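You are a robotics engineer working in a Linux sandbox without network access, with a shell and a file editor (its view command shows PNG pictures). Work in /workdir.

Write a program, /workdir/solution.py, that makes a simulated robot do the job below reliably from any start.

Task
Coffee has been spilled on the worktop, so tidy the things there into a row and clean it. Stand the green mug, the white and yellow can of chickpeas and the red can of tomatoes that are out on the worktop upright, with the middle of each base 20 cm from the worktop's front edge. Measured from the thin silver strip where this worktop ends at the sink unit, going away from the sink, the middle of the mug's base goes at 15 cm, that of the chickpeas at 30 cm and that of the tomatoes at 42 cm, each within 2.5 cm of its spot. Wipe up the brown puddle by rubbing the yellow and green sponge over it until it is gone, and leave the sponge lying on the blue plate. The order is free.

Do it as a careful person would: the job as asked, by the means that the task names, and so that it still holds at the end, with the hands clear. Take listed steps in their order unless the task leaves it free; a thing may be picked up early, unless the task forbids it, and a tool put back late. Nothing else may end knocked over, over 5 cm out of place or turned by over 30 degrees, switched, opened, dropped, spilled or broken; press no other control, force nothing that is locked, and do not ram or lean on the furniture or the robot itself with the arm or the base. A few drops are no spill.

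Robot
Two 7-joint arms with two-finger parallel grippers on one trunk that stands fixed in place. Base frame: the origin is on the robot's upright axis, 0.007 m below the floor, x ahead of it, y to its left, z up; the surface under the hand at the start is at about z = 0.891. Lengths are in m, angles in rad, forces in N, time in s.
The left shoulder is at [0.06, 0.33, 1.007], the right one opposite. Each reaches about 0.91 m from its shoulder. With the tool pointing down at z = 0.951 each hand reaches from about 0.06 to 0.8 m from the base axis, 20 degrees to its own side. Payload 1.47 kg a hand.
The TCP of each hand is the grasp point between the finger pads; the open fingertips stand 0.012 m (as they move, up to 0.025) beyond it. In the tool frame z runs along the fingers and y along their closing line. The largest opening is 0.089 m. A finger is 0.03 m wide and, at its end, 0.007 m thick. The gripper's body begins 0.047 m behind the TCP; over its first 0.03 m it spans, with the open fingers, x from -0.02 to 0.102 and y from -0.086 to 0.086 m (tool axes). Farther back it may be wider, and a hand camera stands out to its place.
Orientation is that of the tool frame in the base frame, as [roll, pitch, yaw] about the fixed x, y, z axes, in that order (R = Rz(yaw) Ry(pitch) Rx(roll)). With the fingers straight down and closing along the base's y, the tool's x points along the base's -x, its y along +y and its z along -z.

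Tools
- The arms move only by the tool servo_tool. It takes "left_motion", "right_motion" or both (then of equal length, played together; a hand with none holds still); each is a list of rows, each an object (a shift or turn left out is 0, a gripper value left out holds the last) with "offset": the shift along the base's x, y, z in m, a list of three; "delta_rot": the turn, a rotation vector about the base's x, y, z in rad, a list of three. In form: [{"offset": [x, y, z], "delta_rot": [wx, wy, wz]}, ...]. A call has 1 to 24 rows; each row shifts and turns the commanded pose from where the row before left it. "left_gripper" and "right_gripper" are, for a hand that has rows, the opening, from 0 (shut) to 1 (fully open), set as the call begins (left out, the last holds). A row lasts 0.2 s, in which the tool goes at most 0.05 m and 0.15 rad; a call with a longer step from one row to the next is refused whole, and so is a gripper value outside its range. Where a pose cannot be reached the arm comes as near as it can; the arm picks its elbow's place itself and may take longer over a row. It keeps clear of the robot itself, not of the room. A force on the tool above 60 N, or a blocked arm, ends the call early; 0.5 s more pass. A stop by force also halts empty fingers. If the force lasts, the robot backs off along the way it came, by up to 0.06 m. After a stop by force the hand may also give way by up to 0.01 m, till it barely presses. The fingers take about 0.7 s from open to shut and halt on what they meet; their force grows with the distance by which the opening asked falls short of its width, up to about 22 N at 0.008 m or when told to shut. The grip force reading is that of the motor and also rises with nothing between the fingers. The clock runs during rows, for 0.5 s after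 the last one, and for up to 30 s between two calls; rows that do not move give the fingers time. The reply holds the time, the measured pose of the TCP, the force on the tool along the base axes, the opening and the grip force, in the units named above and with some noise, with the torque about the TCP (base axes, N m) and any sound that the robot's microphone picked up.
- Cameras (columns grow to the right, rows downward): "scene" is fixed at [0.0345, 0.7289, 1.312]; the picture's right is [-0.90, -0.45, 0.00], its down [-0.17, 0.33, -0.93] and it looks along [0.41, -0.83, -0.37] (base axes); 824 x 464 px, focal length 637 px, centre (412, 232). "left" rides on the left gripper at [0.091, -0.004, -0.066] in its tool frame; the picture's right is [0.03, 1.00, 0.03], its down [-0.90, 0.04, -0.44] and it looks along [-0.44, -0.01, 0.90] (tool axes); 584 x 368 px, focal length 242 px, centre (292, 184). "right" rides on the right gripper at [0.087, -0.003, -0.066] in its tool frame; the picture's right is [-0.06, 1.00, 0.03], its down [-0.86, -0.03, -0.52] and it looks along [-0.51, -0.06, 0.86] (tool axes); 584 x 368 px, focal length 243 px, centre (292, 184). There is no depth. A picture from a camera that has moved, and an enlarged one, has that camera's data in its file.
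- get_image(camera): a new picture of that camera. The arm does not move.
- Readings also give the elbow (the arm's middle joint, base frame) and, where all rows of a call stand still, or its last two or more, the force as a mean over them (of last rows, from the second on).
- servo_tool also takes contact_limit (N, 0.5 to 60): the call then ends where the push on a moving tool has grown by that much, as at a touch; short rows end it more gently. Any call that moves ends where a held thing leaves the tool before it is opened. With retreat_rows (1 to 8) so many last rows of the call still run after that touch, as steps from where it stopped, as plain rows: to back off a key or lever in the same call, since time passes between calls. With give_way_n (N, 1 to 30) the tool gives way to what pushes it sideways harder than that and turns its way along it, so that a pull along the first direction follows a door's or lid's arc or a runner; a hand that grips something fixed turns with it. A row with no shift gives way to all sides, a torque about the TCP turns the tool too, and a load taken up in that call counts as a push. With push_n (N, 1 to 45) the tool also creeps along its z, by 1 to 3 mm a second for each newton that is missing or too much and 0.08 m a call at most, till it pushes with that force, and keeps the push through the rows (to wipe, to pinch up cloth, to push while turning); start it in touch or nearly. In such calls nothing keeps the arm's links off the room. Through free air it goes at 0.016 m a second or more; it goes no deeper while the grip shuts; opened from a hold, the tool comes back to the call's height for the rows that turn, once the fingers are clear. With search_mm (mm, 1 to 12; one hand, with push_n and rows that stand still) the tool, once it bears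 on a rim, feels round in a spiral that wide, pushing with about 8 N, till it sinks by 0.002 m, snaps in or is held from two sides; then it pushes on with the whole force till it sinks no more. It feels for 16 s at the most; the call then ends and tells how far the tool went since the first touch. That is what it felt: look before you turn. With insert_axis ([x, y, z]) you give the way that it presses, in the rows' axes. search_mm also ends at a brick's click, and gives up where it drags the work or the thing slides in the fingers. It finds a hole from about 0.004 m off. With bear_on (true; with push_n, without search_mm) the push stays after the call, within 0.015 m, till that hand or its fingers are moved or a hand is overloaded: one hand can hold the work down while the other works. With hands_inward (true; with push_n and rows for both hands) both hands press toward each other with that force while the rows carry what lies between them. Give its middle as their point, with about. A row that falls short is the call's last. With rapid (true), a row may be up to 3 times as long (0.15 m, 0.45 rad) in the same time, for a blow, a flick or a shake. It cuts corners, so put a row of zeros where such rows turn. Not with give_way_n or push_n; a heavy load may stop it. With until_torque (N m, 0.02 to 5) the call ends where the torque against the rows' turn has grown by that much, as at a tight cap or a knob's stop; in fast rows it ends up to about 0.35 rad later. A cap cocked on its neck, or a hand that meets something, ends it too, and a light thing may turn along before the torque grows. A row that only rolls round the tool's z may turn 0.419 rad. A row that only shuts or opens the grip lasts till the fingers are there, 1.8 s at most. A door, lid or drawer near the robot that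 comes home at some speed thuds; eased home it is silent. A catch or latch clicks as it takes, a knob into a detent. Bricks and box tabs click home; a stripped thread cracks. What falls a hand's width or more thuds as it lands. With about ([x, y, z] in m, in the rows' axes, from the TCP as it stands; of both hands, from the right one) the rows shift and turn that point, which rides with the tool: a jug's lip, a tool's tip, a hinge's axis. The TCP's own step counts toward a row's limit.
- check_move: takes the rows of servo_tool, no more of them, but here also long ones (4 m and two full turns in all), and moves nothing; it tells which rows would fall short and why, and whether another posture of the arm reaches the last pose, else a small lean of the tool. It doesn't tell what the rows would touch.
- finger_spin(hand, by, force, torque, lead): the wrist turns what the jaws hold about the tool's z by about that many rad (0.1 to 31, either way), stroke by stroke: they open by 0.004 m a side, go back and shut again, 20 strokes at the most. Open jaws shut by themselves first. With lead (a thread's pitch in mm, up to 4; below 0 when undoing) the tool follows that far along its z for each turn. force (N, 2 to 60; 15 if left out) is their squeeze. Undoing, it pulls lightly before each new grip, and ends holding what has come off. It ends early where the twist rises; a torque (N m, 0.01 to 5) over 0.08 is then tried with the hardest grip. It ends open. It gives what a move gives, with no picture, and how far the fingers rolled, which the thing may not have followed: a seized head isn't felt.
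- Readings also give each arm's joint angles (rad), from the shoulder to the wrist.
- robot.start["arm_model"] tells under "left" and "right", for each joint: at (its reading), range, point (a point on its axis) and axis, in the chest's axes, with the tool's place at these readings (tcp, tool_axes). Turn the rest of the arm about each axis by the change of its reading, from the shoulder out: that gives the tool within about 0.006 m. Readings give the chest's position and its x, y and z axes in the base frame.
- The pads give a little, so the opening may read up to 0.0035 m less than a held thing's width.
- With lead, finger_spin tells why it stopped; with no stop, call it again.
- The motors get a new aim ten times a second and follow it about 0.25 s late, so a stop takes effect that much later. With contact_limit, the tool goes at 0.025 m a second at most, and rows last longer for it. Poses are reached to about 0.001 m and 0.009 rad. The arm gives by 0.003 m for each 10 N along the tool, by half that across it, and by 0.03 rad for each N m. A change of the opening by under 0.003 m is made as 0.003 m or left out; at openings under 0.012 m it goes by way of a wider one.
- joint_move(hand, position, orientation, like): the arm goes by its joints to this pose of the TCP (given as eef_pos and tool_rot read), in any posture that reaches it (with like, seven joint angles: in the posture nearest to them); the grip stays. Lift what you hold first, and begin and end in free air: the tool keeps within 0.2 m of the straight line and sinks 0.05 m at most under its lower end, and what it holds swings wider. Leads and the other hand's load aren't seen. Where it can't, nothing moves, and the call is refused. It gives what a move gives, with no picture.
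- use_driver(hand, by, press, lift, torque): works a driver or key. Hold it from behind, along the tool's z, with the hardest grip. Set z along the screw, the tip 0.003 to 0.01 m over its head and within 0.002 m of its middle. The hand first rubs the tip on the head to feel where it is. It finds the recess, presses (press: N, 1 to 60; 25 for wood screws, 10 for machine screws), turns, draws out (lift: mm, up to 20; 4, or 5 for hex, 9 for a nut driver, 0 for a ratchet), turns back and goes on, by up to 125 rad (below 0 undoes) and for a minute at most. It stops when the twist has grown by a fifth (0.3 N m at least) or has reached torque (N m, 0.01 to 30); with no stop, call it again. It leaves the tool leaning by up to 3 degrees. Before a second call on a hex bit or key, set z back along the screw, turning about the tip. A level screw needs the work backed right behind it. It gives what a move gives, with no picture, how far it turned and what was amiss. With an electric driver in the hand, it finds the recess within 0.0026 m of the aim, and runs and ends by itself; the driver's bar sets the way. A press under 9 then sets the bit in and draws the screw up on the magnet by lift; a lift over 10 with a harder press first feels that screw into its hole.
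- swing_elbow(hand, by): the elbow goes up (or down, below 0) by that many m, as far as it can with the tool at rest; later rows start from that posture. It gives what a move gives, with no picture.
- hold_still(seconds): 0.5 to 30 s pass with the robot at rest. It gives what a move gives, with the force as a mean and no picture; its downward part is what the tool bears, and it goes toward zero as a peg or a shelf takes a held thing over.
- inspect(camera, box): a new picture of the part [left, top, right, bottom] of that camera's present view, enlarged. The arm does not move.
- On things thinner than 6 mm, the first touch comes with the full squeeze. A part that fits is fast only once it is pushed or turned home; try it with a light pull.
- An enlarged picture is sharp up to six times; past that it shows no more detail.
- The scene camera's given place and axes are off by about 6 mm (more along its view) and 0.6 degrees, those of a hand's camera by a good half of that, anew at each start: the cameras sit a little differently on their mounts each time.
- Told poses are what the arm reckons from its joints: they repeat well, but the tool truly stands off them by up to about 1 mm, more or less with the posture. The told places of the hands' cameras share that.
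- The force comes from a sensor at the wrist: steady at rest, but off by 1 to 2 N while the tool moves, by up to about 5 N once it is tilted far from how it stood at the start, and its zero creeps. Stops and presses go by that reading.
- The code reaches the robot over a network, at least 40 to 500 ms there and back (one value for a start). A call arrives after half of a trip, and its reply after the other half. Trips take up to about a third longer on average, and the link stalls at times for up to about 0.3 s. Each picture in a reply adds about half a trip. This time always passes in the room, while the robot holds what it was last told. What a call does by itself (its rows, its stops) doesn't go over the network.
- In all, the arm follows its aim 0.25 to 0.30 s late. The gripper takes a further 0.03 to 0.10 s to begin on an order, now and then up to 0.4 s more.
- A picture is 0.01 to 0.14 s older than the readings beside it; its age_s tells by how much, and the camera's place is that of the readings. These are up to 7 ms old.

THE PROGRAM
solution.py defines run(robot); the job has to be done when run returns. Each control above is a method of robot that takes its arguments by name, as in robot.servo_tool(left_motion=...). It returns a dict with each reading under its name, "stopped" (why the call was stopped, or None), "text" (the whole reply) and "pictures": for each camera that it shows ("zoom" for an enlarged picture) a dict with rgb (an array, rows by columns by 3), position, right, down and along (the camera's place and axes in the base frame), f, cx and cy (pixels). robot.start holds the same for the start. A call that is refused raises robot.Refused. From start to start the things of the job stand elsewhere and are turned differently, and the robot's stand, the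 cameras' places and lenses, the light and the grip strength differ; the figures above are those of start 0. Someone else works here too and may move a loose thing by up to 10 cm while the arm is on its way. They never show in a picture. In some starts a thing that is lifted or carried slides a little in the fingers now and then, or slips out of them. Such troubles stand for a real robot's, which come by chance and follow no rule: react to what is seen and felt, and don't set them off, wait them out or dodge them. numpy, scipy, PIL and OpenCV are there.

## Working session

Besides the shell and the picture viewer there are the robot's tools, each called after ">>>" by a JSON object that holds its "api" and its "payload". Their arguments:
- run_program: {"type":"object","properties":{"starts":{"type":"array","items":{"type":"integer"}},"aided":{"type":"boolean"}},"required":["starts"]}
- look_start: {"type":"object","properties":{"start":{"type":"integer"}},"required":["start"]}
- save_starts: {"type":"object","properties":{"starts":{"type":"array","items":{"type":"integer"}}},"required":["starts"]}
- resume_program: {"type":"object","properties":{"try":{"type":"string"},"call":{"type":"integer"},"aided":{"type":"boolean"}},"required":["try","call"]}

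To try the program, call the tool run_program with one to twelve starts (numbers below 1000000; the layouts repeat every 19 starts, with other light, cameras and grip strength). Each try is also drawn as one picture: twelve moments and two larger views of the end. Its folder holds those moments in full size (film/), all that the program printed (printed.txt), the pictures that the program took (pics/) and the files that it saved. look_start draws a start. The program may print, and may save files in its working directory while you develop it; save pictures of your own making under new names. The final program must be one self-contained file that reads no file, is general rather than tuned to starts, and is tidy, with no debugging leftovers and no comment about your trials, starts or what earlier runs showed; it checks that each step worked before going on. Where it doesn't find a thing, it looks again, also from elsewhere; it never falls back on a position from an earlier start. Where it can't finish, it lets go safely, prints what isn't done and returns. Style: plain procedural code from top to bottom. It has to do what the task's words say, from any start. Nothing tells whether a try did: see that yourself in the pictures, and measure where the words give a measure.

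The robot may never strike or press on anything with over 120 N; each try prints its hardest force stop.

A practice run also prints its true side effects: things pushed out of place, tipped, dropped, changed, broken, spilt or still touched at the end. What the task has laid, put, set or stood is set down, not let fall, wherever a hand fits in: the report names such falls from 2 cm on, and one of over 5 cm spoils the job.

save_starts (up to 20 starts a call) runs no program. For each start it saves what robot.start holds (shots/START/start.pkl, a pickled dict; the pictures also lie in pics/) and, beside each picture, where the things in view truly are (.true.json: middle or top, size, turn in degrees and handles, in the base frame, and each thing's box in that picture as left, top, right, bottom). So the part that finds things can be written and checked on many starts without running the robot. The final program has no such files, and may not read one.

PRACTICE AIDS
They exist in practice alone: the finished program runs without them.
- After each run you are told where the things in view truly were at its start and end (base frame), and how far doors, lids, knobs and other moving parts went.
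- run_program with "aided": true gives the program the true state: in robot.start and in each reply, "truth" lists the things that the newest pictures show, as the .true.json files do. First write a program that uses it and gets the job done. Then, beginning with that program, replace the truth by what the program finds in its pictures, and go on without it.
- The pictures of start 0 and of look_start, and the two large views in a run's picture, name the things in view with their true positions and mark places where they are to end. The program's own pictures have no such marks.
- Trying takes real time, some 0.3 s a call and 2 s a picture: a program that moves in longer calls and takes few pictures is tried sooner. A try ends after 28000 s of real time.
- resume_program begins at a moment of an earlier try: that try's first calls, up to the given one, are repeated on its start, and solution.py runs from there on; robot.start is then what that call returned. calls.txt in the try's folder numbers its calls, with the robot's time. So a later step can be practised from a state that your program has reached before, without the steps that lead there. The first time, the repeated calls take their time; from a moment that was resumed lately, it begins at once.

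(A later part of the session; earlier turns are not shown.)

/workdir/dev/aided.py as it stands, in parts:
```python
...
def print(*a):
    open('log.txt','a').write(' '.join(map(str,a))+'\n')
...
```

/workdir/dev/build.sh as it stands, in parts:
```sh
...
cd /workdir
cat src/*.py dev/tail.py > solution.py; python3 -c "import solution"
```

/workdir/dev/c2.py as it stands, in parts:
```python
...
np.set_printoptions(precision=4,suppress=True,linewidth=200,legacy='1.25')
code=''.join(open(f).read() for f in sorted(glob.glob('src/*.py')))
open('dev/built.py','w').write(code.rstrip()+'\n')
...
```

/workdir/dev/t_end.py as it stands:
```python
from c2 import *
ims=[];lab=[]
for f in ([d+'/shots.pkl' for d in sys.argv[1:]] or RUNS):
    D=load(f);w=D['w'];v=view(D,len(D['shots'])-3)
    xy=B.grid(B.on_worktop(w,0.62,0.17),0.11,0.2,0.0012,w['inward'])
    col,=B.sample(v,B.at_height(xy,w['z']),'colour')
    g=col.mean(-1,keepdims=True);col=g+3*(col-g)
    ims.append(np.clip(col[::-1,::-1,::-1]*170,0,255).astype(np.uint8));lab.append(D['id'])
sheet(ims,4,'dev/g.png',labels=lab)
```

```bash
cd /workdir && cat src/40_things.py
```

```text
# ---------------------------------------------------------------- the things

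def roundness(view, xy, z):
    """For each point: how well the edges at this height form circles around it, and how much of them is seen."""
    step = apart(xy[0, 0], xy[1, 0])
    grey, clear = sample(view, at_height(xy, z), "grey", "clear")
    seen = inner(clear, 2)
    dx, dy = np.gradient(blur(grey, 0.7))
    edges = seen * (dx + 1j * dy) ** 2 / (dx ** 2 + dy ** 2 + 0.03 ** 2)
    around = grid([0, 0], 0.044, 0.044, step) @ [1, 1j]
    ring = (np.abs(around) > 0.022) & (np.abs(around) < 0.044)
    ring = ring / ring.sum()
    circles = signal.fftconvolve(edges, ring * np.exp(-2j * np.angle(around)), "same").real
    return circles, signal.fftconvolve(seen, ring, "same")


def joint_roundness(views, xy, heights):
    scores = []
    for z in heights:
        circles, seen = np.sum([roundness(view, xy, z) for view in views], axis=0)
        scores.append(circles / np.maximum(seen, 1.5))
    return np.array(scores)


def wall_colour(views, xy, z, top):
    """The name of the thing whose colour shows most on a round wall at this place, if any does."""
    share = dict.fromkeys(COLOUR, 0.0)
    area = 1e-6
    for view in views:
        angles = np.linspace(0, 2 * np.pi, 48, endpoint=False)
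        wall = at_height(xy + 0.036 * unit(angles), np.linspace(z + 0.002, top - 0.002, 40)[:, None])
        toward = view["eye"] - wall
        facing = np.maximum(np.sum(toward[..., :2] * unit(angles), -1) / apart(toward, 0), 0) ** 2
        clear, *colours = sample(view, wall, "clear", *COLOUR.values())
        area += np.sum(facing * clear)
        for name, colour in zip(COLOUR, colours):
            share[name] += np.sum(facing * colour)
    name = max(share, key=share.get)
    DBG["share"] = np.array(list(share.values())) / area
    return name if share[name] / area > (0.3 if name == "mug" else 0.02) else None


def find_handle(views, z, xy):
    """The direction in which green stands out of the mug's wall in every view."""
    angles = np.radians(np.arange(-180, 180, 2))
    green = 0
    for out in (0.052, 0.06, 0.068):
        points = at_height(xy + out * unit(angles), z + np.linspace(0.025, 0.085, 13)[:, None])
        votes, seen = np.sum([sample(view, points, "green", "clear") for view in views], axis=0)
        green = green + np.sum((votes / np.maximum(seen, 1)) ** 4, axis=0)
    return angles[np.argmax(ndimage.gaussian_filter1d(green, 3, mode="wrap"))]


def find_standing(views, z, tops):
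    """The mug and the cans, by their round tops and the colour of their walls; tops holds known heights."""
    xy = grid([0.5, 0.1], 0.26, 0.5, 0.002)
    heights = list(tops.values()) if len(tops) == len(COLOUR) else z + np.arange(0.085, 0.13, 0.004)
    rough = joint_roundness(views, xy, heights).max(0)
    found = {}
    for _ in range(6):
        if len(found) == len(COLOUR) or rough.max() < 0.12:
            break
        place = xy[np.unravel_index(np.argmax(rough), rough.shape)]
        rough[apart(xy, place) < 0.055] = 0
        name = wall_colour(views, place, z, z + 0.105)
        if name is None or name in found:
            continue
        near = grid(place, 0.06, 0.06, 0.001)
        heights = [tops[name]] if name in tops else z + np.arange(0.076, 0.138, 0.003)
        score = joint_roundness(views, near, heights)
        k, i, j = summit(score)
        DBG[name] = score.max()
        if score.max() > (0.2 if name == "mug" else 0.27) and (name in tops or 0 < k < len(heights) - 1):
            found[name] = {"xy": near[0, 0] + 0.001 * np.array([i, j]), "top": heights[0] + 0.003 * k, "angle": 0.0}
    if "mug" in found:
        found["mug"]["angle"] = find_handle(views, z, found["mug"]["xy"])
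    return found


def recheck_top(view, thing):
    """Whether the view looks well onto a mug's or can's top, and its middle if it is still about there."""
    near = grid(thing["xy"], 0.06, 0.06, 0.001)
    score, seen = (values[45:-45, 45:-45] for values in roundness(view, near, thing["top"] + RIM / 2))
    xy = near[45, 45] + 0.001 * summit(score)
    steep = apart(thing["xy"], view["eye"][:2]) < view["eye"][2] - thing["top"]
    DBG["re"] = score.max()
    return steep and seen.min() > 0.9, xy if score.max() > 0.2 and apart(xy, thing["xy"]) < 0.013 else None


def find_sponge(views, z):
    """The sponge's middle and long direction, from the oblong of one colour with the other beside it."""
    xy = grid([0.5, -0.15], 0.26, 0.5, 0.0015)
    green, yellow, seen = np.sum([sample(view, at_height(xy, z + SPONGE[2]), "green", "yellow", "clear")
                                  for view in views], axis=0)
    best, least = None, 0.5
    for colour, face, side in (("green", green, yellow), ("yellow", yellow, green)):
        share = face / np.maximum(seen, 1)
        for patch in patches(share > 0.4, 3) + patches(share > 0.7, 3):
            middle, sides, angle = cv2.minAreaRect(xy[patch].astype(np.float32))
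            filled = patch.sum() * 0.0015 ** 2 / (sides[0] * sides[1])
            misfit = np.abs(np.array([max(sides), min(sides)]) / SPONGE[:2] - 1).sum() + 2 * abs(1 - filled)
            around = border(patch, 8)
            if misfit < least and seen[border(patch, 2)].min() > 0.5 and side[around].sum() > 0.02 * seen[around].sum():
                least = misfit
                best = {"xy": np.array(middle), "angle": np.radians(angle + 90 * (sides[1] > sides[0])), "up": colour}
    DBG["sponge"] = least
    return best


def recheck_sponge(view, sponge, z):
    """The middle of the sponge's upper face, level or not, if it is still about where it was."""
    xy = grid(sponge["xy"], 0.09, 0.09, 0.0015)
    face, = sample(view, at_height(xy, z), sponge["up"])
    for patch in patches(face > 0.5, 3):
        if apart(xy[patch].mean(0), sponge["xy"]) < 0.02 and patch.sum() * 0.0015 ** 2 > 0.4 * SPONGE[0] * SPONGE[1]:
            return xy[patch].mean(0)
    return None


def find_plate(views, z, radii):
    """The plate's middle and radius, from as much of its blue rim as is in view."""
    step = 0.002
    xy = grid([0.5, -0.3], 0.3, 0.44, step)
    rim, count = 0, 0
    for view in views:
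        blue, green, yellow, clear = sample(view, at_height(xy, z + PLATE_RIM), "blue", "green", "yellow", "clear")
        seen = inner(clear * (green + yellow < 0.5), 3)
        dx, dy = np.gradient(blur(ndimage.binary_fill_holes(blue > 0.5), 1.0))
        rim, count = rim + seen * (dx + 1j * dy), count + seen
    rim = rim / np.maximum(count, 1)
    around = grid([0, 0], 0.13, 0.13, step) @ [1, 1j]
    scores = []
    for radius in radii:
        ring = np.exp(-0.5 * ((np.abs(around) - radius) / 0.003) ** 2 - 1j * np.angle(around))
        scores.append(signal.fftconvolve(rim, ring * step / (2 * np.pi * radius), "same").real)
    k, i, j = np.unravel_index(np.argmax(scores), np.shape(scores))
    DBG["plate"] = np.max(scores)
    return {"xy": xy[i, j], "radius": radii[k]} if np.max(scores) > 0.12 else None


def find_puddle(views, world):
    """Points that cover the puddle: a dark brown patch that lies flat, so that all views agree on its outline."""
    xy = grid(on_worktop(world, 0.5, 0.19), 0.19, 0.5, 0.002, world["inward"])
    brown, clear, grey = np.stack([sample(view, at_height(xy, world["z"]), "brown", "clear", "grey")
                                   for view in views], axis=1)
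    share = brown.sum(0) / np.maximum(clear.sum(0), 2)
    best, most = None, 0.15
    for patch in patches(share > 0.5, 2):
        crisp = share[border(~patch, 3)].mean() - share[border(patch, 3)].mean()
        likeness = crisp - np.average(grey[:, patch], weights=brown[:, patch])
        if patch.sum() > 100 and likeness > most:
            best, most = xy[patch], likeness
    DBG["puddle"] = most
    return best


def stain_left(view, world):
    """How much browner than the worktop around it the puddle's place is; None if it is hidden."""
    puddle = world["puddle"]
    xy = grid(puddle.mean(0), 0.09, 0.09, 0.002)
    off = apart(xy[:, :, None], puddle[::3]).min(-1)
    colour, clear, blue, green = sample(view, at_height(xy, world["z"]), "colour", "clear", "blue", "green")
    seen = inner(clear * (blue + green < 0.5), 5)
    inside, around = seen & (off < 0.008), seen & (off > 0.01) & (off < 0.035)
    if inside.sum() < 0.85 * np.sum(off < 0.008) or around.sum() < 300:
        return None
    tint = np.log((colour[..., 0] + 0.02) / (colour[..., 2] + 0.02))
    terms = at_height(xy - puddle.mean(0), 1.0)
    shading = optimize.least_squares(lambda c: terms[around] @ c - tint[around], np.zeros(3),
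                                     loss="cauchy", f_scale=0.02).x
    excess = blur(seen * (tint - terms @ shading), 3.0) / np.maximum(blur(seen, 3.0), 0.3)
    DBG["excess"] = excess * seen; DBG["col"] = colour
    return float(excess[inside].max())
```

```bash
cd /workdir && cat src/50_move.py src/60_plan.py
```

```text
# ---------------------------------------------------------------- moving

def tcp(state, hand):
    return np.array(state[hand + "_eef_pos"])


def attitude(heading, tilt):
    return Rotation.from_euler("ZXY", [heading, np.pi, tilt])


def heading_of(state, hand):
    """The hand's heading, counted through the side on which the wrist joint is free to turn."""
    closing = Rotation.from_euler("xyz", state[hand + "_tool_rot"]).apply([0, 1, 0])
    rough = bearing(tcp(state, hand) - state[hand + "_elbow"]) + SIDE[hand] * state[hand + "_joint angles"][6]
    return rough + wrap(bearing(closing) + np.pi / 2 - rough)


def travel_point(world, hand, xy):
    """A point at travelling height over a place, drawn in toward the shoulder to stay within reach."""
    return at_height(0.9 * xy + 0.1 * SHOULDER[hand], world["z"] + TRAVEL_HEIGHT)


def move_hands(robot, state, goals, step=0.04, **options):
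    """Go straight to each hand's (position, heading, tilt); tells whether the move ran to its end."""
    now, count = {}, 1
    for hand, (position, heading, tilt) in goals.items():
        turn = Rotation.from_euler("xyz", state[hand + "_tool_rot"])
        angles = np.array([heading_of(state, hand), np.arcsin(turn.as_matrix()[2, 0])])
        now[hand] = turn, angles
        count = max(count, int(apart(position, tcp(state, hand)) / step) + 1,
                    int(apart(angles, [heading, tilt]) / 0.14) + 1)
    rows = {hand + "_motion": [] for hand in goals}
    for hand, (position, heading, tilt) in goals.items():
        turn, angles = now[hand]
        for between in np.linspace(angles, [heading, tilt], count + 1)[1:]:
            rows[hand + "_motion"].append({"offset": ((position - tcp(state, hand)) / count).tolist(),
                                           "delta_rot": (attitude(*between) * turn.inv()).as_rotvec().tolist()})
            turn = attitude(*between)
    for first in range(0, count, 24):
        state.update(robot.servo_tool(**{key: some[first:first + 24] for key, some in rows.items()}, **options))
        if state["stopped"]:
            return False
    return True


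def move(robot, state, hand, xy, z, heading, step=0.04, **options):
    """Take one hand to a pose with the fingers down, and make sure that it got there."""
    goal = at_height(xy, z)
    if not move_hands(robot, state, {hand: (goal, heading, 0.0)}, step, **options):
        raise Setback(f"the {hand} hand met something or lost its load")
    if apart(tcp(state, hand), goal) > 0.008:
        raise Setback(f"the {hand} hand did not reach its place")


def move_vertically(robot, state, hand, z, step, **options):
    goal = at_height(tcp(state, hand)[:2], z), heading_of(state, hand), 0.0
    return move_hands(robot, state, {hand: goal}, step, **options)


def set_grip(robot, state, hand, opening):
    state.update(robot.servo_tool(**{hand + "_motion": [{}], hand + "_gripper": opening / OPENING}))


def holds(state, hand):
    return state[hand + "_grip_force"] > 2.5 and SPONGE_GRIP - 0.005 < state[hand + "_grip_width"] < OPENING - 0.002


def let_go(robot, state, world, hand):
    """Lower whatever the hand holds until it rests, open the fingers and rise clear of it."""
    if holds(state, hand):
        soft = state[hand + "_grip_width"] < SPONGE[1]
        move_vertically(robot, state, hand, world["z"] + 0.022, 0.003, contact_limit=3.5 if soft else 6.0)
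    for _ in range(3):
        if state[hand + "_grip_width"] < OPENING - 0.002:
            set_grip(robot, state, hand, OPENING)
    if tcp(state, hand)[2] < world["z"] + 0.15:
        move_vertically(robot, state, hand, world["z"] + 0.16, 0.012)


# ---------------------------------------------------------------- looking

def look(robot, state, world, *hands):
    """Pictures from the hands' cameras, once the arms have come to rest."""
    state.update(robot.hold_still(seconds=0.5))
    views = []
    for hand in hands:
        picture = robot.get_image(camera=hand)["pictures"][hand]
        view = make_view(hand, picture, tcp(state, hand), state[hand + "_tool_rot"],
                         state[hand + "_grip_width"], world["z"])
        views.append(correct(view, world["mounts"][hand]))
    return views


def look_from(robot, state, world, viewpoints, shift):
    low = {hand: (travel_point(world, hand, tcp(state, hand)[:2]), heading_of(state, hand), 0.0)
           for hand in SIDE if tcp(state, hand)[2] < world["z"] + TRAVEL_HEIGHT - 0.01}
    if low:
        move_hands(robot, state, low)
    way = {hand: np.sign(heading_of(state, hand)) if abs(heading_of(state, hand)) > 3 else -SIDE[hand]
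           for hand in SIDE}
    views = []
    for *places, height, heading, tilt in viewpoints:
        move_hands(robot, state, {hand: (at_height(shift + xy, world["z"] + height), way[hand] * heading, tilt)
                                  for hand, xy in zip(SIDE, places)})
        views += look(robot, state, world, *SIDE)
    return views


def other_shift(attempt):
    """A different displacement of the viewpoints for each further attempt."""
    return 0.03 * min(attempt, 1) * unit(2.1 * attempt)


def survey(robot, state, world):
    """Calibrate both cameras and measure the worktop. Returns the views that it took."""
    for attempt in range(3):
        views = look_from(robot, state, world, FRONT_VIEWPOINTS, other_shift(attempt))
        world["z"] = rough_height([views[0::2], views[1::2]])
        views += look_from(robot, state, world, SIDE_VIEWPOINTS + TOP_VIEWPOINTS, other_shift(attempt))
        mounts, heights, agreeing = zip(*(fit_mount(views[i::2], world["z"]) for i in range(2)))
        DBG["cal"] = (heights, agreeing)
        if min(agreeing) < 60 or np.ptp(heights) > 0.012:
            continue
        world["z"] = np.mean(heights)
        for hand, mount, height, level in zip(SIDE, mounts, heights, views):
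            world["mounts"][hand] = mount + np.append(level["told_axes"][:, 2] * (world["z"] - height), [0, 0, 0])
        for view in views:
            correct(view, world["mounts"][view["hand"]])
        edge = find_front_edge(views, world["z"])
        corner = edge and find_strip(views[0::2], world["z"], *edge)
        if corner is None:
            continue
        world.update(inward=edge[0], corner=corner)
        return views
    return None


def note_things(world, views):
    """Replace what is known of the things by what the views show; tells whether they showed everything."""
    things = find_standing(views, world["z"], world["tops"])
    world["tops"].update({name: thing["top"] for name, thing in things.items()})
    things["sponge"] = find_sponge(views, world["z"]) or find_sponge(views, world["z"] + PLATE_RIM)
    things["plate"] = find_plate(views, world["z"], np.arange(0.085, 0.115, 0.002))
    world["things"] = {name: thing for name, thing in things.items() if thing}
    if world["spill"] == "not found":
        world["puddle"] = find_puddle(views, world)
        if world["puddle"] is not None:
            world["spill"] = "still there"
    elif world["wipes"] and world["spill"] != "gone":
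        stains = [stain_left(view, world) for view in views if view["hand"] == "right"]
        DBG["stains"] = stains
        stains = [stain for stain in stains if stain is not None]
        if stains:
            world["spill"] = "gone" if min(stains) < (CLEAN if world["wipes"] == 1 else SHADING) else "still there"
    return len(world["things"]) == len(COLOUR) + 2 and world["spill"] in ("gone", "still there")


def look_around(robot, state, world):
    """Find all things anew, from more and other viewpoints if one of them is missing."""
    shift = on_worktop(world, 0.39, 0.13) - [0.5, 0.0]
    for attempt in range(3):
        viewpoints = FRONT_VIEWPOINTS + SIDE_VIEWPOINTS + TOP_VIEWPOINTS if attempt else TOP_VIEWPOINTS
        if note_things(world, look_from(robot, state, world, viewpoints, 0.6 * shift + other_shift(attempt))):
            return


def look_closely(robot, state, world, hand, name):
    """Measure the thing under the hand again and check on its neighbours. Returns the change of its place."""
    view, = look(robot, state, world, hand)
    things = world["things"]
    for other in COLOUR.keys() & things.keys() - {name}:
        covered, xy = recheck_top(view, things[other])
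        if covered and xy is None:
            raise Setback(f"the place of the {other} has changed")
    if name == "sponge":
        if "plate" in things:
            things["plate"] = find_plate([view], world["z"], [things["plate"]["radius"]]) or things["plate"]
        xy = recheck_sponge(view, things[name], sponge_base(world) + SPONGE[2])
    else:
        xy = recheck_top(view, things[name])[1]
    if xy is None:
        raise Setback(f"the place of the {name} has changed")
    change = xy - things[name]["xy"]
    things[name]["xy"] = xy
    return change


# ---------------------------------------------------------------- planning
# Things and the hand are sets of upright cylinders: rows of x, y, radius and height. The height is
# that of the top for what stands on the worktop, and that of the underside for what the hand moves.

def spot(world, name):
    return on_worktop(world, FROM_STRIP[name], ROW_FROM_EDGE)


def sponge_base(world):
    """The height of the middle of the sponge's underside: on the worktop, in the plate's well or on its rim."""
    sponge, plate = world["things"]["sponge"], world["things"].get("plate")
    if plate is None:
        return world["z"]
    offset = np.abs(turned(plate["xy"] - sponge["xy"], -sponge["angle"]))
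    if apart(np.maximum(offset - SPONGE[:2] / 2, 0), 0) > plate["radius"] - 0.006:
        return world["z"]
    return world["z"] + np.interp(apart(offset, 0) / plate["radius"], [0.2, 0.7, 1.1, 1.5], [0.006, 0.016, 0.016, 0.008])


def outline(world, name):
    thing = world["things"][name]
    if name == "plate":
        return [[*thing["xy"], thing["radius"], world["z"] + PLATE_RIM]]
    if name == "sponge":
        return [[*(thing["xy"] + along * unit(thing["angle"])), 0.034, sponge_base(world) + SPONGE[2]]
                for along in (-0.02, 0.02)]
    body = [[*thing["xy"], WIDEST_RADIUS, thing["top"] + RIM]]
    handle = [[*(thing["xy"] + out * unit(thing["angle"])), 0.011, thing["top"] - 0.005] for out in (0.05, 0.068)]
    return body + handle if name == "mug" else body


def obstacles(world, *skipped):
    rows = [row for name in world["things"] if name not in skipped for row in outline(world, name)]
    return np.array(rows).reshape(-1, 4)


def hand_parts(opening):
    """The fingers, their links, the body and the camera, around the grasp point at heading 0."""
    parts = [[0.085, 0, 0.025, 0.045], [0.05, 0, 0.025, 0.07], [0, 0, 0.055, 0.075], [-0.045, 0, 0.03, 0.09]]
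    for side in (-1, 1):
        parts += [[x, side * (opening / 2 + out), radius, under] for x, out, radius, under in (
            (-0.009, 0.004, 0.007, -0.02), (0.009, 0.004, 0.007, -0.02), (0, 0.007, 0.016, 0.018),
            (0, 0.023, 0.02, 0.042))]
    return np.array(parts)


def room(parts, xy, z, heading, others):
    """The smallest gap between the parts and the other cylinders, for each place and heading."""
    middles = np.asarray(xy)[..., None, :] + turned(parts, np.asarray(heading)[..., None])
    beside = apart(middles[..., None, :], others[:, :2]) - parts[:, 2:3] - others[:, 2]
    above = z + parts[:, 3:] - others[:, 3]
    return np.maximum(beside, above).min((-1, -2), initial=1.0)


def headings_at(hand, xy):
    """The headings that the wrist allows at this place."""
    middle = bearing(xy - SHOULDER[hand])
    return middle - WRIST_RANGE, middle + WRIST_RANGE


def comfort(gap):
    """A gap's worth: steep where it is small, flat from about 3 cm on."""
    return -np.exp(-np.maximum(gap, -0.05) / 0.01)


def novelty(world, name, hand, heading):
    """A grip is worth less for each time that it has been tried already."""
    return -0.1 * sum(tried[:2] == (name, hand) and abs(tried[2] - heading) < 0.5 for tried in world["tried"])


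def plan_route(world, parts, start, goal, z, headings, others):
    """The best way over the worktop by one waypoint, as (worth, gap, [(place, heading), ...])."""
    vias = grid((start + goal) / 2, 0.12, 0.12, 0.04, world["inward"]).reshape(-1, 2)
    depth = from_edge(world, vias)
    vias = vias[(depth > 0.04) & (depth < ROW_FROM_EDGE + 0.01) | (apart(vias, (start + goal) / 2) < 0.001)]
    share = np.linspace(0, 1, 10)[:, None, None]
    places = np.concatenate([start + share * (vias - start), vias + share[1:] * (goal - vias)])
    gaps = room(parts, places, z, np.linspace(*headings, len(places))[:, None], others).min(0)
    worth = comfort(gaps) - 3 * (apart(vias, start) + apart(vias, goal) - apart(start, goal))
    best = np.argmax(worth)
    detour = [(vias[best], np.mean(headings))] if apart(vias[best], (start + goal) / 2) > 0.001 else []
    return worth[best], gaps[best], detour + [(goal, headings[1])]


def plan_transfer(world, name):
    """The hand, the heading and the route with most room for taking a mug or can to its spot."""
    thing, goal, others = world["things"][name], spot(world, name), obstacles(world, name)
    start, z = thing["xy"], thing["top"] - GRIP_DEPTH
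    load = np.array(outline(world, name))
    plans = []
    for hand in SIDE:
        stretch = max(apart([start, goal], SHOULDER[hand]).max() - EASY_REACH, 0)
        low, high = headings_at(hand, goal)
        for heading, turn in itertools.product(np.arange(*headings_at(hand, start), 0.13), (0, 0.6, -0.6, 1.2, -1.2)):
            askew = abs(wrap(heading - thing["angle"], np.pi)) if name == "mug" else 0.0
            if stretch > 0.05 or askew > 0.75 or not low < heading + turn < high:
                continue
            held = np.c_[turned(load[:, :2] - start, -heading), load[:, 2], np.full(len(load), world["z"] - z)]
            worth, gap, route = plan_route(world, np.vstack([hand_parts(2 * WIDEST_RADIUS), held]), start, goal,
                                           z + LIFT, (heading, heading + turn), others)
            ends = room(hand_parts(OPENING), [start, goal], z, [heading, heading + turn], others)
            worth += comfort(ends).sum() - 20 * stretch - 0.3 * abs(turn) - 0.2 * askew - 0.02 * abs(heading)
            worth += novelty(world, name, hand, heading) - 0.2 * apart(goal, SHOULDER[hand])
            plans.append({"worth": worth, "gap": min(gap, ends.min()), "name": name, "hand": hand,
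                          "heading": heading, "route": route})
    return max((plan for plan in plans if plan["gap"] > -0.01), key=lambda plan: plan["worth"], default=None)


def sponge_parts(opening=SPONGE_GRIP + 0.004):
    return np.vstack([hand_parts(opening), [[x, 0, 0.034, -SPONGE[2]] for x in (-0.02, 0.02)]])


def plan_rubbing(world, hand):
    """The heading and the loop that keep the sponge on the whole puddle and the hand off its neighbours."""
    puddle, parts, others = world["puddle"][::5], sponge_parts(), obstacles(world, "sponge")
    middle = (puddle.min(0) + puddle.max(0)) / 2
    circle = RUB_RADIUS * unit(np.linspace(0, 2 * np.pi, 10, endpoint=False))
    loops = grid(middle, 0.015, 0.015, 0.005).reshape(-1, 1, 2) + circle
    plans = []
    for heading in np.arange(*headings_at(hand, middle), 0.13):
        under = np.all(np.abs(turned(puddle - loops[:, :, None], -heading)) < SPONGE[:2] / 2 - 0.003, -1)
        cover = np.percentile(under.mean(1), 1, axis=1) + under.mean((1, 2))
        gaps = room(parts, loops, world["z"] + SPONGE[2] - 0.005, heading, others).min(1)
        toward_dishes = np.max(turned(parts, heading) @ unit(world["inward"]) + parts[:, 2])
        worth = 2 * cover + comfort(gaps) - 10 * toward_dishes
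        plans.append((worth.max(), heading, loops[np.argmax(worth)]))
    return max(plans, key=lambda plan: plan[0])[1:]


def plan_sponge_grip(world, hand):
    """The heading for gripping the sponge across its width, and the room that the open fingers have there."""
    sponge = world["things"]["sponge"]
    low, high = headings_at(hand, sponge["xy"])
    wanted = plan_rubbing(world, hand)[0] if world["spill"] == "still there" else 0.0
    plans = []
    for heading in sponge["angle"] + np.pi * np.arange(-2, 3):
        if low < heading < high:
            gap = room(hand_parts(OPENING), sponge["xy"], sponge_base(world) + SPONGE[2], heading,
                       obstacles(world, "sponge", "plate"))
            worth = comfort(gap) - 0.03 * abs(heading - wanted) + novelty(world, "sponge", hand, heading)
            plans.append((worth, heading, gap))
    return max(plans)[1:]


def plan_sliding(world, hand):
    """The heading for setting the shut fingers on a hemmed-in sponge, and a place nearby with more room."""
    sponge, others = world["things"]["sponge"], obstacles(world, "sponge")
    z = sponge_base(world) + SPONGE[2]
    headings = np.arange(*headings_at(hand, sponge["xy"]), 0.13)
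    heading = headings[np.argmax(comfort(room(hand_parts(0.0), sponge["xy"], z + 0.02, headings, others))
                                 - 0.02 * np.abs(headings - headings.mean()))]
    ways = sponge["xy"] + np.linspace(0.015, 0.045, 3)[:, None, None] * unit(np.arange(0, 2 * np.pi, 0.2))
    worth = comfort(room(sponge_parts(OPENING), ways, z, sponge["angle"], others)).sum(0)
    return heading, ways[-1, np.argmax(worth + comfort(from_edge(world, ways[-1]) - 0.03))]
```

```bash
cd /workdir && cat src/70_job.py
```

```text
# ---------------------------------------------------------------- the job

def approach(robot, state, world, hand, name, heading):
    """Take the other hand aside and this one over a thing, and see that the thing is still there."""
    xy, other = world["things"][name]["xy"], "left" if hand == "right" else "right"
    world["tried"].append((name, hand, heading))
    move_hands(robot, state, {other: (at_height([0.4, 0.42 * SIDE[other]], world["z"] + 0.26), 0.0, 0.0),
                              hand: (travel_point(world, hand, xy), heading, 0.0)})
    move(robot, state, hand, xy, world["z"] + 0.16, heading)
    look_closely(robot, state, world, hand, name)


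def pick_up(robot, state, world, hand, name, heading, z, opening):
    """Hover over a thing until it is seen at rest between the fingers, then feel down and grip it."""
    approach(robot, state, world, hand, name, heading)
    thing, across = world["things"][name], unit(heading + np.pi / 2)
    hover = z + (0.04 if name == "sponge" else 0.055)
    for sideways in (0.0, 0.003, -0.003):
        for _ in range(4):
            move(robot, state, hand, thing["xy"], hover, heading, 0.005, contact_limit=5.0)
            change = look_closely(robot, state, world, hand, name)
            if abs(change @ across) < 0.003 and apart(change, 0) < 0.006:
                break
        else:
            raise Setback(f"the {name} does not stay still")
        xy = thing["xy"] + sideways * across
        move(robot, state, hand, xy, hover - 0.004, heading)
        if move_hands(robot, state, {hand: (at_height(xy, z), heading, 0.0)}, 0.004, contact_limit=4.0):
            set_grip(robot, state, hand, opening)
            if not holds(state, hand):
                raise Setback(f"the fingers did not close on the {name}")
            return
        move_vertically(robot, state, hand, hover, 0.01)
    raise Setback(f"the fingers do not go down around the {name}")


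def carry(robot, state, hand, z, route):
    """Lift to a height and follow a route slowly, stopping where the load meets anything or slips."""
    move_vertically(robot, state, hand, z, 0.005)
    for xy, heading in route:
        if holds(state, hand):
            move(robot, state, hand, xy, z, heading, 0.01, contact_limit=4.0)
    if not holds(state, hand):
        raise Setback(f"the {hand} hand lost its hold")


def stand_on_spot(robot, state, world, plan):
    name, hand = plan["name"], plan["hand"]
    z = world["things"][name]["top"] - GRIP_DEPTH
    pick_up(robot, state, world, hand, name, plan["heading"], z, CAN_GRIP)
    carry(robot, state, hand, z + LIFT, plan["route"])
    let_go(robot, state, world, hand)


def slide_sponge_clear(robot, state, world, hand):
    """Draw the sponge away from its neighbours under the shut fingers, so that the open ones fit around it."""
    heading, goal = plan_sliding(world, hand)
    approach(robot, state, world, hand, "sponge", heading)
    set_grip(robot, state, hand, 0.0)
    if move_vertically(robot, state, hand, world["z"] + 0.035, 0.004, contact_limit=3.5):
        raise Setback("the fingers did not meet the sponge")
    rows = [{"offset": [*((goal - tcp(state, hand)[:2]) / 10).tolist(), 0.0]}] * 10
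    state.update(robot.servo_tool(**{hand + "_motion": rows}, push_n=RUB_FORCE))
    move_vertically(robot, state, hand, world["z"] + 0.16, 0.012)
    let_go(robot, state, world, hand)


def carry_sponge(robot, state, world, hand, goal, heading, z):
    route = plan_route(world, sponge_parts(), tcp(state, hand)[:2], goal, z,
                       (heading_of(state, hand), heading), obstacles(world, "sponge"))[2]
    carry(robot, state, hand, z, route)


def renew_sponge_grip(robot, state, world, hand):
    """Let the sponge settle flat on the worktop and take it again, with the fingertips well off the surface."""
    set_grip(robot, state, hand, SPONGE[1] + 0.008)
    move_vertically(robot, state, hand, world["z"] + SPONGE[2], 0.004)
    set_grip(robot, state, hand, SPONGE_GRIP)


def rub_puddle(robot, state, world, hand):
    """Set the sponge down at the near side of the puddle and rub it round and round under a steady push."""
    heading, loop = plan_rubbing(world, hand)
    loop = np.roll(loop, -np.argmin(apart(loop, tcp(state, hand)[:2])), axis=0)
    lift = LIFT + (PLATE_RIM if sponge_base(world) > world["z"] else 0.0)
    carry_sponge(robot, state, world, hand, loop[0], heading, world["z"] + SPONGE[2] + lift)
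    push = RUB_FORCE + float(np.clip(state[hand + "_wrist_force"][2], -2, 2))
    if move_vertically(robot, state, hand, world["z"] + 0.02, 0.003, contact_limit=3.5):
        raise Setback("the sponge did not meet the worktop")
    rows = [{"offset": [*shift, 0.0]} for shift in np.diff(np.vstack([loop, loop, loop[0]]), axis=0).tolist()]
    for _ in range(RUB_ROUNDS):
        if not holds(state, hand):
            raise Setback("the sponge came out of the fingers")
        state.update(robot.servo_tool(**{hand + "_motion": rows}, push_n=push))
        if state["stopped"]:
            raise Setback("the rubbing was cut short")
        if abs(tcp(state, hand)[2] - world["z"] - SPONGE[2]) > 0.005:
            renew_sponge_grip(robot, state, world, hand)
    world.update(wipes=world["wipes"] + 1, spill="rubbed, but not seen to be gone")
    world["things"]["sponge"].update(xy=loop[0], angle=heading)


def lay_sponge_on_plate(robot, state, world, hand):
    """Bring the sponge over the plate's middle as it is seen from there, and set it down."""
    plate, came_from = world["things"]["plate"], tcp(state, hand)
    z = came_from[2] - sponge_base(world) + world["z"] + PLATE_RIM + LIFT
    low, high = headings_at(hand, plate["xy"])
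    heading = np.clip(heading_of(state, hand), low, high)
    sweep = -0.9 if heading > (low + high) / 2 else 0.9
    for _ in range(6):
        carry_sponge(robot, state, world, hand, plate["xy"], heading, z)
        seen = find_plate(look(robot, state, world, hand), world["z"], [plate["radius"]])
        if seen is None:
            heading = np.clip(heading + sweep, low, high)
        elif apart(seen["xy"], plate["xy"]) < 0.008:
            let_go(robot, state, world, hand)
            return
        else:
            plate.update(seen)
    carry_sponge(robot, state, world, hand, came_from[:2], heading, z)
    raise Setback("the plate is no longer where it stood")


def use_sponge(robot, state, world, hand):
    heading, gap = plan_sponge_grip(world, hand)
    if gap < 0.003:
        slide_sponge_clear(robot, state, world, hand)
        return
    pick_up(robot, state, world, hand, "sponge", heading, sponge_base(world) + SPONGE[2], SPONGE_GRIP)
    if world["spill"] == "still there":
        rub_puddle(robot, state, world, hand)
    if "plate" not in world["things"]:
        raise Setback("the plate was not found")
    lay_sponge_on_plate(robot, state, world, hand)


def work_left(world):
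    """What the last look showed to be still undone, in words, by name."""
    things, left = world["things"], {}
    for name in FROM_STRIP:
        if name not in things:
            left[name] = f"the {name}: not seen standing on the worktop"
        elif apart(things[name]["xy"], spot(world, name)) > NEAR_ENOUGH:
            left[name] = f"the {name}: {100 * apart(things[name]['xy'], spot(world, name)):.1f} cm off the spot"
    if world["spill"] != "gone":
        left["puddle"] = "the puddle: " + world["spill"]
    if not ("sponge" in things and "plate" in things
            and apart(things["sponge"]["xy"], things["plate"]["xy"]) < 0.03):
        left["sponge"] = "the sponge: not seen lying on the plate"
    return left


def next_step(robot, state, world):
    """Do one of the things that are left; tells whether there was one that could be tried."""
    things, left = world["things"], work_left(world)
    plans = [plan_transfer(world, name) for name in FROM_STRIP if name in left and name in things]
    if any(plans):
        stand_on_spot(robot, state, world, max(filter(None, plans), key=lambda plan: min(plan["gap"], 0.015)))
        return True
    if "sponge" in things and (world["spill"] == "still there" or "sponge" in left and "plate" in things):
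        use_sponge(robot, state, world, "right")
        return True
    return False


def run(robot):
    state = dict(robot.start)
    world = {"z": USUAL_HEIGHT, "mounts": {hand: np.zeros(6) for hand in SIDE}, "tops": {}, "things": {},
             "tried": [], "spill": "not found", "wipes": 0}
    DBG["world"] = world
    try:
        views = survey(robot, state, world)
        if views is None:
            print("Nothing is done: the worktop's front edge and the silver strip could not be measured.")
            return
        if not note_things(world, views):
            look_around(robot, state, world)
        for _ in range(20):
            try:
                if not next_step(robot, state, world):
                    break
            except (Setback, robot.Refused) as trouble:
                print(f"Looking again: {trouble}.")
                for hand in SIDE:
                    let_go(robot, state, world, hand)
            look_around(robot, state, world)
    except robot.Refused as refusal:
        print(f"Stopping: {refusal}")
    left = work_left(world)
    print("Not done: " + "; ".join(left.values()) + "." if left else "Done.")
```

```bash
cd /workdir && python3 dev/t_end.py runs/011_* && grep -n -i -B3 -A6 "stopped\|lost" runs/011_start54/log.txt | head -80
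```

```text
11-45.8 pick_up l [0.5027, 0.2507, 0.9678] 1.46 F[0.3, 0.2, 0.0] w 0.0889 0.0 
12-46.8 pick_up/set_grip l [0.5026, 0.2506, 0.9681] 1.46 F[0.1, 0.3, 0.7] w 0.0768 27.5 
13-48.3 carry/move_vertically l [0.5022, 0.2508, 0.9864] 1.46 F[-0.1, 0.0, -2.8] w 0.0768 28.0 
14:50.6 carry/move l [0.5234, 0.2253, 0.9889] 1.46 F[-0.3, 0.2, 0.3] w 0.0776 27.8 stopped in row 5 (left hand): TOUCH
15:51.7 let_go/move_vertically l [0.5233, 0.2257, 0.989] 1.46 F[0.2, 0.1, -1.2] w 0.0776 27.2 stopped in row 3 (left hand): TOUCH
16-52.8 let_go/set_grip l [0.5234, 0.2258, 0.9891] 1.46 F[0.0, 0.2, 0.3] w 0.0889 0.0 
17-54.8 let_go/move_vertically l [0.5233, 0.2256, 1.0637] 1.46 F[0.0, 0.1, -0.4] w 0.0889 0.0 
18-56.7 look_around/look_from l [0.4775, 0.2358, 1.1032] 1.46 F[0.2, 0.3, 0.2] w 0.0889 0.1 
19-   # find_plate [20] 0.2s [ 0.438 -0.462] 0.78
20-   # note_things [20] 0.7s True tomatoes [ 0.4338 -0.0823] 0.51 mug [0.5242 0.2294] 0.38 chickpeas [0.4556 0.0128] 0.46 sponge [ 0.3793 -0.2038] 0.29 plate [ 0.438 -0.462] 0.78 stains None
21-   # plan_transfer [20] 0.1s mug left gap 0.061 head -1.69 [(array([0.5902, 0.1446]), -1.69)]
--
30-87.2 pick_up/set_grip l [0.5226, 0.2278, 0.9681] -1.69 F[0.6, 0.6, 0.5] w 0.0768 27.9 
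31-88.7 carry/move_vertically l [0.5233, 0.2279, 0.9859] -1.69 F[0.4, 0.4, -2.8] w 0.0768 28.3 
32-93.7 carry/move l [0.5898, 0.1443, 0.986] -1.70 F[-0.1, 0.4, -2.8] w 0.0768 27.8 
33:95.8 let_go/move_vertically l [0.5904, 0.144, 0.9721] -1.70 F[0.1, 0.1, -2.0] w 0.0768 27.9 stopped in row 8 (left hand): TOUCH
34-96.8 let_go/set_grip l [0.5904, 0.144, 0.972] -1.70 F[0.4, 0.0, 0.1] w 0.0885 0.1 
35-99.1 let_go/move_vertically l [0.5895, 0.1442, 1.0638] -1.70 F[0.1, 0.2, 0.0] w 0.0885 0.1 
36-100.3 look_around/look_from l [0.5368, 0.1627, 1.1047] -1.70 F[0.2, 0.0, 0.6] w 0.0885 0.1 
37-   # find_plate [28] 0.3s [ 0.438 -0.462] 0.77
38-   # note_things [28] 1.1s True mug [0.5918 0.1485] 0.41 tomatoes [ 0.4338 -0.0821] 0.51 chickpeas [0.4557 0.0129] 0.46 sponge [ 0.3795 -0.2039] 0.28 plate [ 0.438 -0.462] 0.77 stains None
39-   # plan_transfer [28] 0.6s chickpeas right gap 0.015 head 0.92 [(array([ 0.5752, -0.0046]), 0.92)]
--
47-128.0 pick_up/set_grip r [0.4555, 0.0127, 0.9779] 0.92 F[-0.1, 0.0, 0.3] w 0.0753 27.8 
48-129.4 carry/move_vertically r [0.4556, 0.0125, 0.9958] 0.92 F[-0.1, 0.0, -4.1] w 0.0753 27.9 
49-134.9 carry/move r [0.5747, -0.004, 0.9957] 0.93 F[0.1, 0.1, -4.6] w 0.0753 27.7 
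50:137.4 let_go/move_vertically r [0.5753, -0.0041, 0.9777] 0.92 F[0.1, -0.2, -2.3] w 0.0753 28.3 stopped in row 9 (right hand): TOUCH
51-138.4 let_go/set_grip r [0.5753, -0.0042, 0.9781] 0.92 F[0.0, -0.1, -0.1] w 0.0885 0.0 
52-140.7 let_go/move_vertically r [0.5742, -0.0041, 1.063] 0.93 F[-0.1, 0.0, 0.0] w 0.0885 0.0 
53-142.5 look_around/look_from r [0.5246, -0.0361, 1.1039] 0.93 F[0.0, 0.3, -0.1] w 0.0885 0.1 
54-   # find_plate [36] 0.3s [ 0.438 -0.462] 0.78
55-   # note_things [36] 0.8s True mug [0.5917 0.1487] 0.41 tomatoes [ 0.4337 -0.0823] 0.50 chickpeas [ 0.5759 -0.0045] 0.49 sponge [ 0.3794 -0.2037] 0.32 plate [ 0.438 -0.462] 0.78 stains None
56-   # plan_transfer [36] 0.4s tomatoes right gap 0.036 head -1.80 [(array([ 0.5632, -0.124 ]), -1.8)]
--
63-170.2 pick_up/set_grip r [0.4324, -0.0814, 0.9882] -1.81 F[-0.1, -0.4, 0.7] w 0.0698 27.7 
64-171.7 carry/move_vertically r [0.4327, -0.0808, 1.006] -1.81 F[-0.1, 0.0, -4.3] w 0.0698 27.6 
65-177.8 carry/move r [0.5626, -0.125, 1.0063] -1.81 F[-0.2, -0.2, -4.0] w 0.0698 28.4 
66:180.2 let_go/move_vertically r [0.5628, -0.1245, 0.9882] -1.81 F[0.1, 0.0, -2.4] w 0.0698 27.7 stopped in row 9 (right hand): TOUCH
67-181.4 let_go/set_grip r [0.5627, -0.1245, 0.9882] -1.81 F[0.1, -0.1, -0.3] w 0.0889 0.0 
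68-184.3 let_go/move_vertically r [0.5627, -0.1239, 1.0626] -1.81 F[-0.3, -0.2, 0.0] w 0.0889 0.0 
69-185.5 look_around/look_from r [0.5126, -0.1442, 1.105] -1.80 F[-0.1, -0.1, 0.3] w 0.0889 0.1 
70-   # find_plate [44] 0.2s [ 0.438 -0.462] 0.78
71-   # note_things [44] 0.8s True mug [0.5919 0.1487] 0.41 chickpeas [ 0.5759 -0.0046] 0.49 tomatoes [ 0.5653 -0.1259] 0.48 sponge [ 0.3792 -0.2031] 0.28 plate [ 0.438 -0.462] 0.78 stains None
72-   # plan_rubbing [44] 0.3s 2.27 [-0.0006  0.003 ]
--
82-   # plan_rubbing [46] 0.3s 2.27 [-0.0006  0.003 ]
83-217.3 use_sponge/rub_puddle/carry_sponge/carry/move_vertically r [0.379, -0.2021, 0.9501] 1.72 F[0.1, 0.1, -0.3] w 0.0374 7.9 
84-223.8 use_sponge/rub_puddle/carry_sponge/carry/move r [0.5112, -0.2603, 0.9548] 2.27 F[0.0, 0.1, 0.0] w 0.0374 8.2 
85:225.6 use_sponge/rub_puddle/move_vertically r [0.5117, -0.26, 0.9456] 2.27 F[-0.5, -0.4, 1.6] w 0.0378 9.1 stopped in row 6 (right hand): TOUCH
86-230.3 use_sponge/rub_puddle r [0.5135, -0.2597, 0.9395] 2.27 F[2.5, 1.1, 4.8] w 0.0382 10.1 
87-235.0 use_sponge/rub_puddle r [0.5128, -0.2598, 0.939] 2.27 F[2.5, 1.0, 5.3] w 0.0382 9.6 
88-239.6 use_sponge/rub_puddle r [0.5135, -0.2603, 0.9389] 2.27 F[2.5, 1.3, 5.4] w 0.0382 9.2 
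89-244.3 use_sponge/rub_puddle r [0.5136, -0.2603, 0.9389] 2.27 F[2.6, 1.1, 5.2] w 0.0382 10.5 
90-249.0 use_sponge/rub_puddle r [0.5134, -0.2602, 0.9388] 2.27 F[2.7, 1.3, 5.4] w 0.0382 9.7 
91-253.6 use_sponge/rub_puddle r [0.5133, -0.2601, 0.9388] 2.27 F[2.6, 1.3, 5.5] w 0.0382 9.9 
92-255.9 use_sponge/lay_sponge_on_plate/carry_sponge/carry/move_vertically r [0.5113, -0.2606, 0.9715] 2.27 F[-0.1, 0.1, -0.5] w 0.0374 8.7 
93-265.0 use_sponge/lay_sponge_on_plate/carry_sponge/carry/move r [0.4395, -0.4575, 0.9752] 2.27 F[0.0, 0.2, -0.3] w 0.0374 8.6 
94-   # find_plate [47] 0.0s [ 0.44  -0.462] 0.52
95:269.2 use_sponge/lay_sponge_on_plate/let_go/move_vertically r [0.4404, -0.4573, 0.9514] 2.27 F[-0.5, -0.1, 1.5] w 0.0378 9.3 stopped in row 11 (right hand): TOUCH
96-270.4 use_sponge/lay_sponge_on_plate/let_go/set_grip r [0.4399, -0.4572, 0.951] 2.28 F[-0.2, 0.2, -0.3] w 0.0889 0.0 
97-273.1 use_sponge/lay_sponge_on_plate/let_go/move_vertically r [0.4397, -0.4578, 1.0639] 2.28 F[-0.1, 0.0, 0.0] w 0.0889 0.1 
98-274.1 look_around/look_from r [0.4015, -0.4451, 1.1038] 2.28 F[0.1, 0.4, 0.0] w 0.0889 0.0 
99-   # find_plate [53] 0.3s [ 0.438 -0.462] 0.76
100-   # note_things [53] 1.1s True mug [0.5918 0.1486] 0.40 chickpeas [ 0.5759 -0.0047] 0.49 tomatoes [ 0.5654 -0.126 ] 0.49 sponge [ 0.4395 -0.4613] 0.17 plate [ 0.438 -0.462] 0.76 stains [0.006075081881135702, 0.007414136081933975, 0.00762180145829916]
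```

View /workdir/dev/g.png

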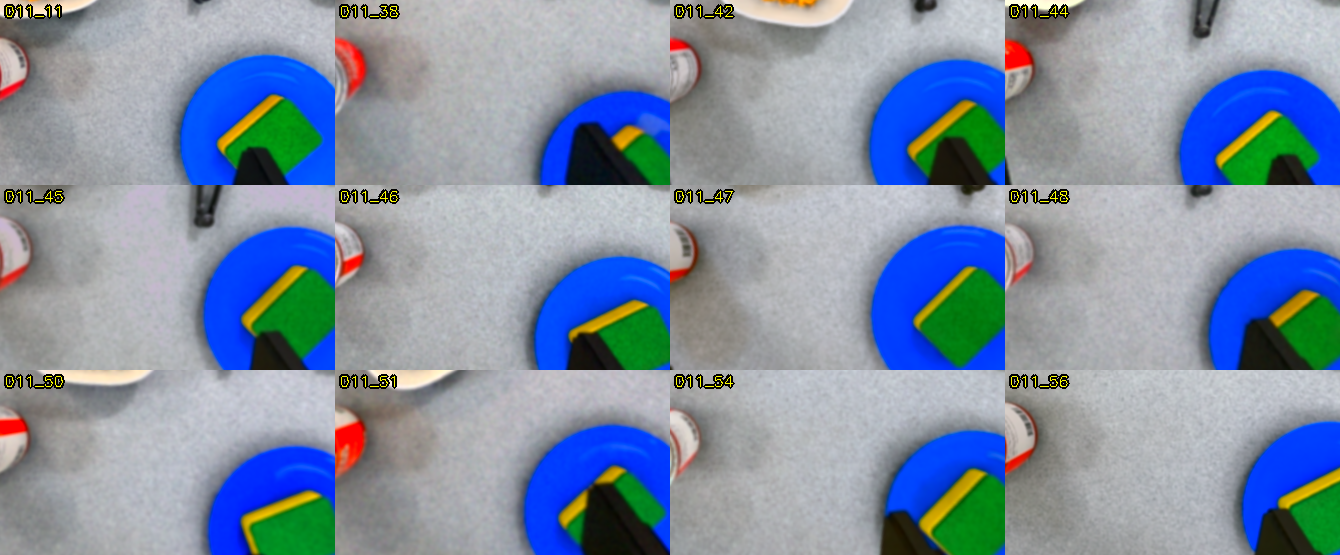

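```bash
cd /workdir && cat > dev/final.py <<'EOF'
import glob, re, ast, collections
text = "".join(open(f).read() for f in sorted(glob.glob("src/*.py")))
text = "\n".join(l for l in text.split("\n") if "DBG" not in l)
text = re.sub(r"\n{4,}", "\n\n\n", text).rstrip("\n") + "\n"
open("solution.py", "w").write(text)
tree = ast.parse(text)
for i, l in enumerate(text.split("\n"), 1):
    if len(l) > 120 or l != l.rstrip():
        print("line", i, len(l))
loads = collections.Counter(n.id for n in ast.walk(tree) if isinstance(n, ast.Name) and isinstance(n.ctx, ast.Load))
for n in tree.body:
    names = []
    if isinstance(n, (ast.FunctionDef, ast.ClassDef)): names = [n.name]
    elif isinstance(n, ast.Assign): names = [m.id for t in n.targets for m in ast.walk(t) if isinstance(m, ast.Name)]
    elif isinstance(n, (ast.Import, ast.ImportFrom)): names = [a.asname or a.name for a in n.names]
    for name in names:
        if not loads[name] and name != "run": print("unused", name)
for f in ast.walk(tree):
    if isinstance(f, ast.FunctionDef):
        ld = {n.id for n in ast.walk(f) if isinstance(n, ast.Name) and isinstance(n.ctx, ast.Load)}
        st = {n.id for n in ast.walk(f) if isinstance(n, ast.Name) and isinstance(n.ctx, ast.Store)} | {a.arg for a in f.args.args}
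        if st - ld - {"_"}: print("unused local", f.name, st - ld - {"_"})
print(len(text.split("\n")), "lines")
EOF
python3 dev/final.py; grep -n -B3 -A3 "^# -----" solution.py | head -80; cat dev/tail.py
```

```text
line 656 121
985 lines
78-    return np.asarray(middle) + a[:, None, None] * unit(angle) + b[None, :, None] * unit(angle + np.pi / 2)
79-
80-
81:# ---------------------------------------------------------------- pictures
82-
83-def make_view(hand, picture, tcp, tool_rot, opening, z):
84-    """A picture with its camera's pose, balanced so that the grey worktop is neutral."""
--
168-    return place
169-
170-
171:# ---------------------------------------------------------------- the worktop
172-
173-def speckle(view, xy, z):
174-    """The surface's pattern as seen from straight above, with even contrast."""
--
284-    return world["corner"] + along * unit(world["inward"] - np.pi / 2) + inward * unit(world["inward"])
285-
286-
287:# ---------------------------------------------------------------- the things
288-
289-def roundness(view, xy, z):
290-    """For each point: how well the edges at this height form circles around it, and how much of them is seen."""
--
452-    return float(excess[inside].max())
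453-
454-
455:# ---------------------------------------------------------------- moving
456-
457-def tcp(state, hand):
458-    return np.array(state[hand + "_eef_pos"])
--
531-        move_vertically(robot, state, hand, world["z"] + 0.16, 0.012)
532-
533-
534:# ---------------------------------------------------------------- looking
535-
536-def look(robot, state, world, *hands):
537-    """Pictures from the hands' cameras, once the arms have come to rest."""
--
637-    return change
638-
639-
640:# ---------------------------------------------------------------- planning
641-# Things and the hand are sets of upright cylinders: rows of x, y, radius and height. The height is
642-# that of the top for what stands on the worktop, and that of the underside for what the hand moves.
643-
--
793-    return heading, ways[-1, np.argmax(worth + comfort(from_edge(world, ways[-1]) - 0.03))]
794-
795-
796:# ---------------------------------------------------------------- the job
797-
798-def approach(robot, state, world, hand, name, heading):
799-    """Take the other hand aside and this one over a thing, and see that the thing is still there."""


_run = run
def run(robot):
    import pickle, copy, time, sys
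    log = open('log.txt', 'w', buffering=1); shots = []; last = dict(robot.start); notes = []
    np.set_printoptions(precision=4, suppress=True, linewidth=200, legacy='1.25')
    class Proxy:
        start = robot.start; Refused = robot.Refused
        def __getattr__(self, name):
            def call(**kw):
                r = getattr(robot, name)(**kw); last.update(r)
                f = sys._getframe(1); st = []
                while f and f.f_code.co_name != 'run': st.append(f.f_code.co_name); f = f.f_back
                tag = '/'.join(x for x in st[::-1] if x not in ('next_step', 'move_hands', 'look', 'stand_on_spot'))
                if name == 'get_image':
                    h = kw['camera']
                    shots.append(dict(hand=h, tag=tag, t=last['t'], pic=r['pictures'][h], truth=r.get('truth', []), pos=last[h + '_eef_pos'], rot=last[h + '_tool_rot'], w=last[h + '_grip_width']))
                elif name == 'servo_tool':
                    hs = [h for h in SIDE if h + '_motion' in kw]
                    if len(hs) == 1 or r['stopped']:
                        h = hs[0]
                        log.write(f"{r['t']} {tag} {h[0]} {r[h + '_eef_pos']} {heading_of(last, h):.2f} F{r[h + '_wrist_force']} w {r[h + '_grip_width']} {r[h + '_grip_force']} {(r['stopped'] or '').replace('the force on the tool changed by as much as was asked', 'TOUCH').split('; the commanded')[0]}\n")
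                r = dict(r); r.pop('truth', None)
                return r
            return call
    g = globals()
    def spy(fn, show):
        f = g.setdefault('_o_' + fn, g[fn])
        def w(*a, **k):
            t = time.process_time(); r = f(*a, **k); log.write(f"   # {fn} [{len(shots)}] {time.process_time() - t:.1f}s {show(r, *a)}\n"); return r
        w.__code__ = w.__code__.replace(co_name='look')
        g[fn] = w
    def nt(r, world, views):
        notes.append((len(shots), copy.deepcopy(world), {k: DBG.get(k) for k in (*COLOUR, 'sponge', 'plate', 'stains')}))
        return f"{r} " + ' '.join(f"{n} {t['xy']} {DBG.get(n, 0):.2f}" for n, t in world['things'].items()) + f" stains {DBG.get('stains')}"
    close = []
    def lc(r, robot, state, world, hand, name):
        close.append((len(shots) - 1, name, world['things'][name]['xy'].copy()))
        return f"{name} {world['things'][name]['xy']} change {r} score {DBG.get('sponge' if name == 'sponge' else 're'):.2f}"
    spy('note_things', nt); spy('look_closely', lc)
    spy('plan_transfer', lambda r, *a: r and f"{r['name']} {r['hand']} gap {r['gap']:.3f} head {r['heading']:.2f} {[(p, round(h, 2)) for p, h in r['route']]}")
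    spy('plan_rubbing', lambda r, w, h: f"{r[0]:.2f} {r[1].mean(0) - w['puddle'].mean(0)}")
    spy('find_plate', lambda r, *a: f"{r and r['xy']} {DBG['plate']:.2f}")
    try:
        _run(Proxy())
    finally:
        for s in shots: s['pic'] = dict(s['pic'], rgb=cv2.imencode('.png', s['pic']['rgb'])[1])
        e = DBG['edge'].max(0) if 'edge' in DBG else None
        pickle.dump(dict(shots=shots, notes=notes, close=close, cal=DBG.get('cal'), edge=e, strip=DBG.get('strip')), open('shots.pkl', 'wb'))
```

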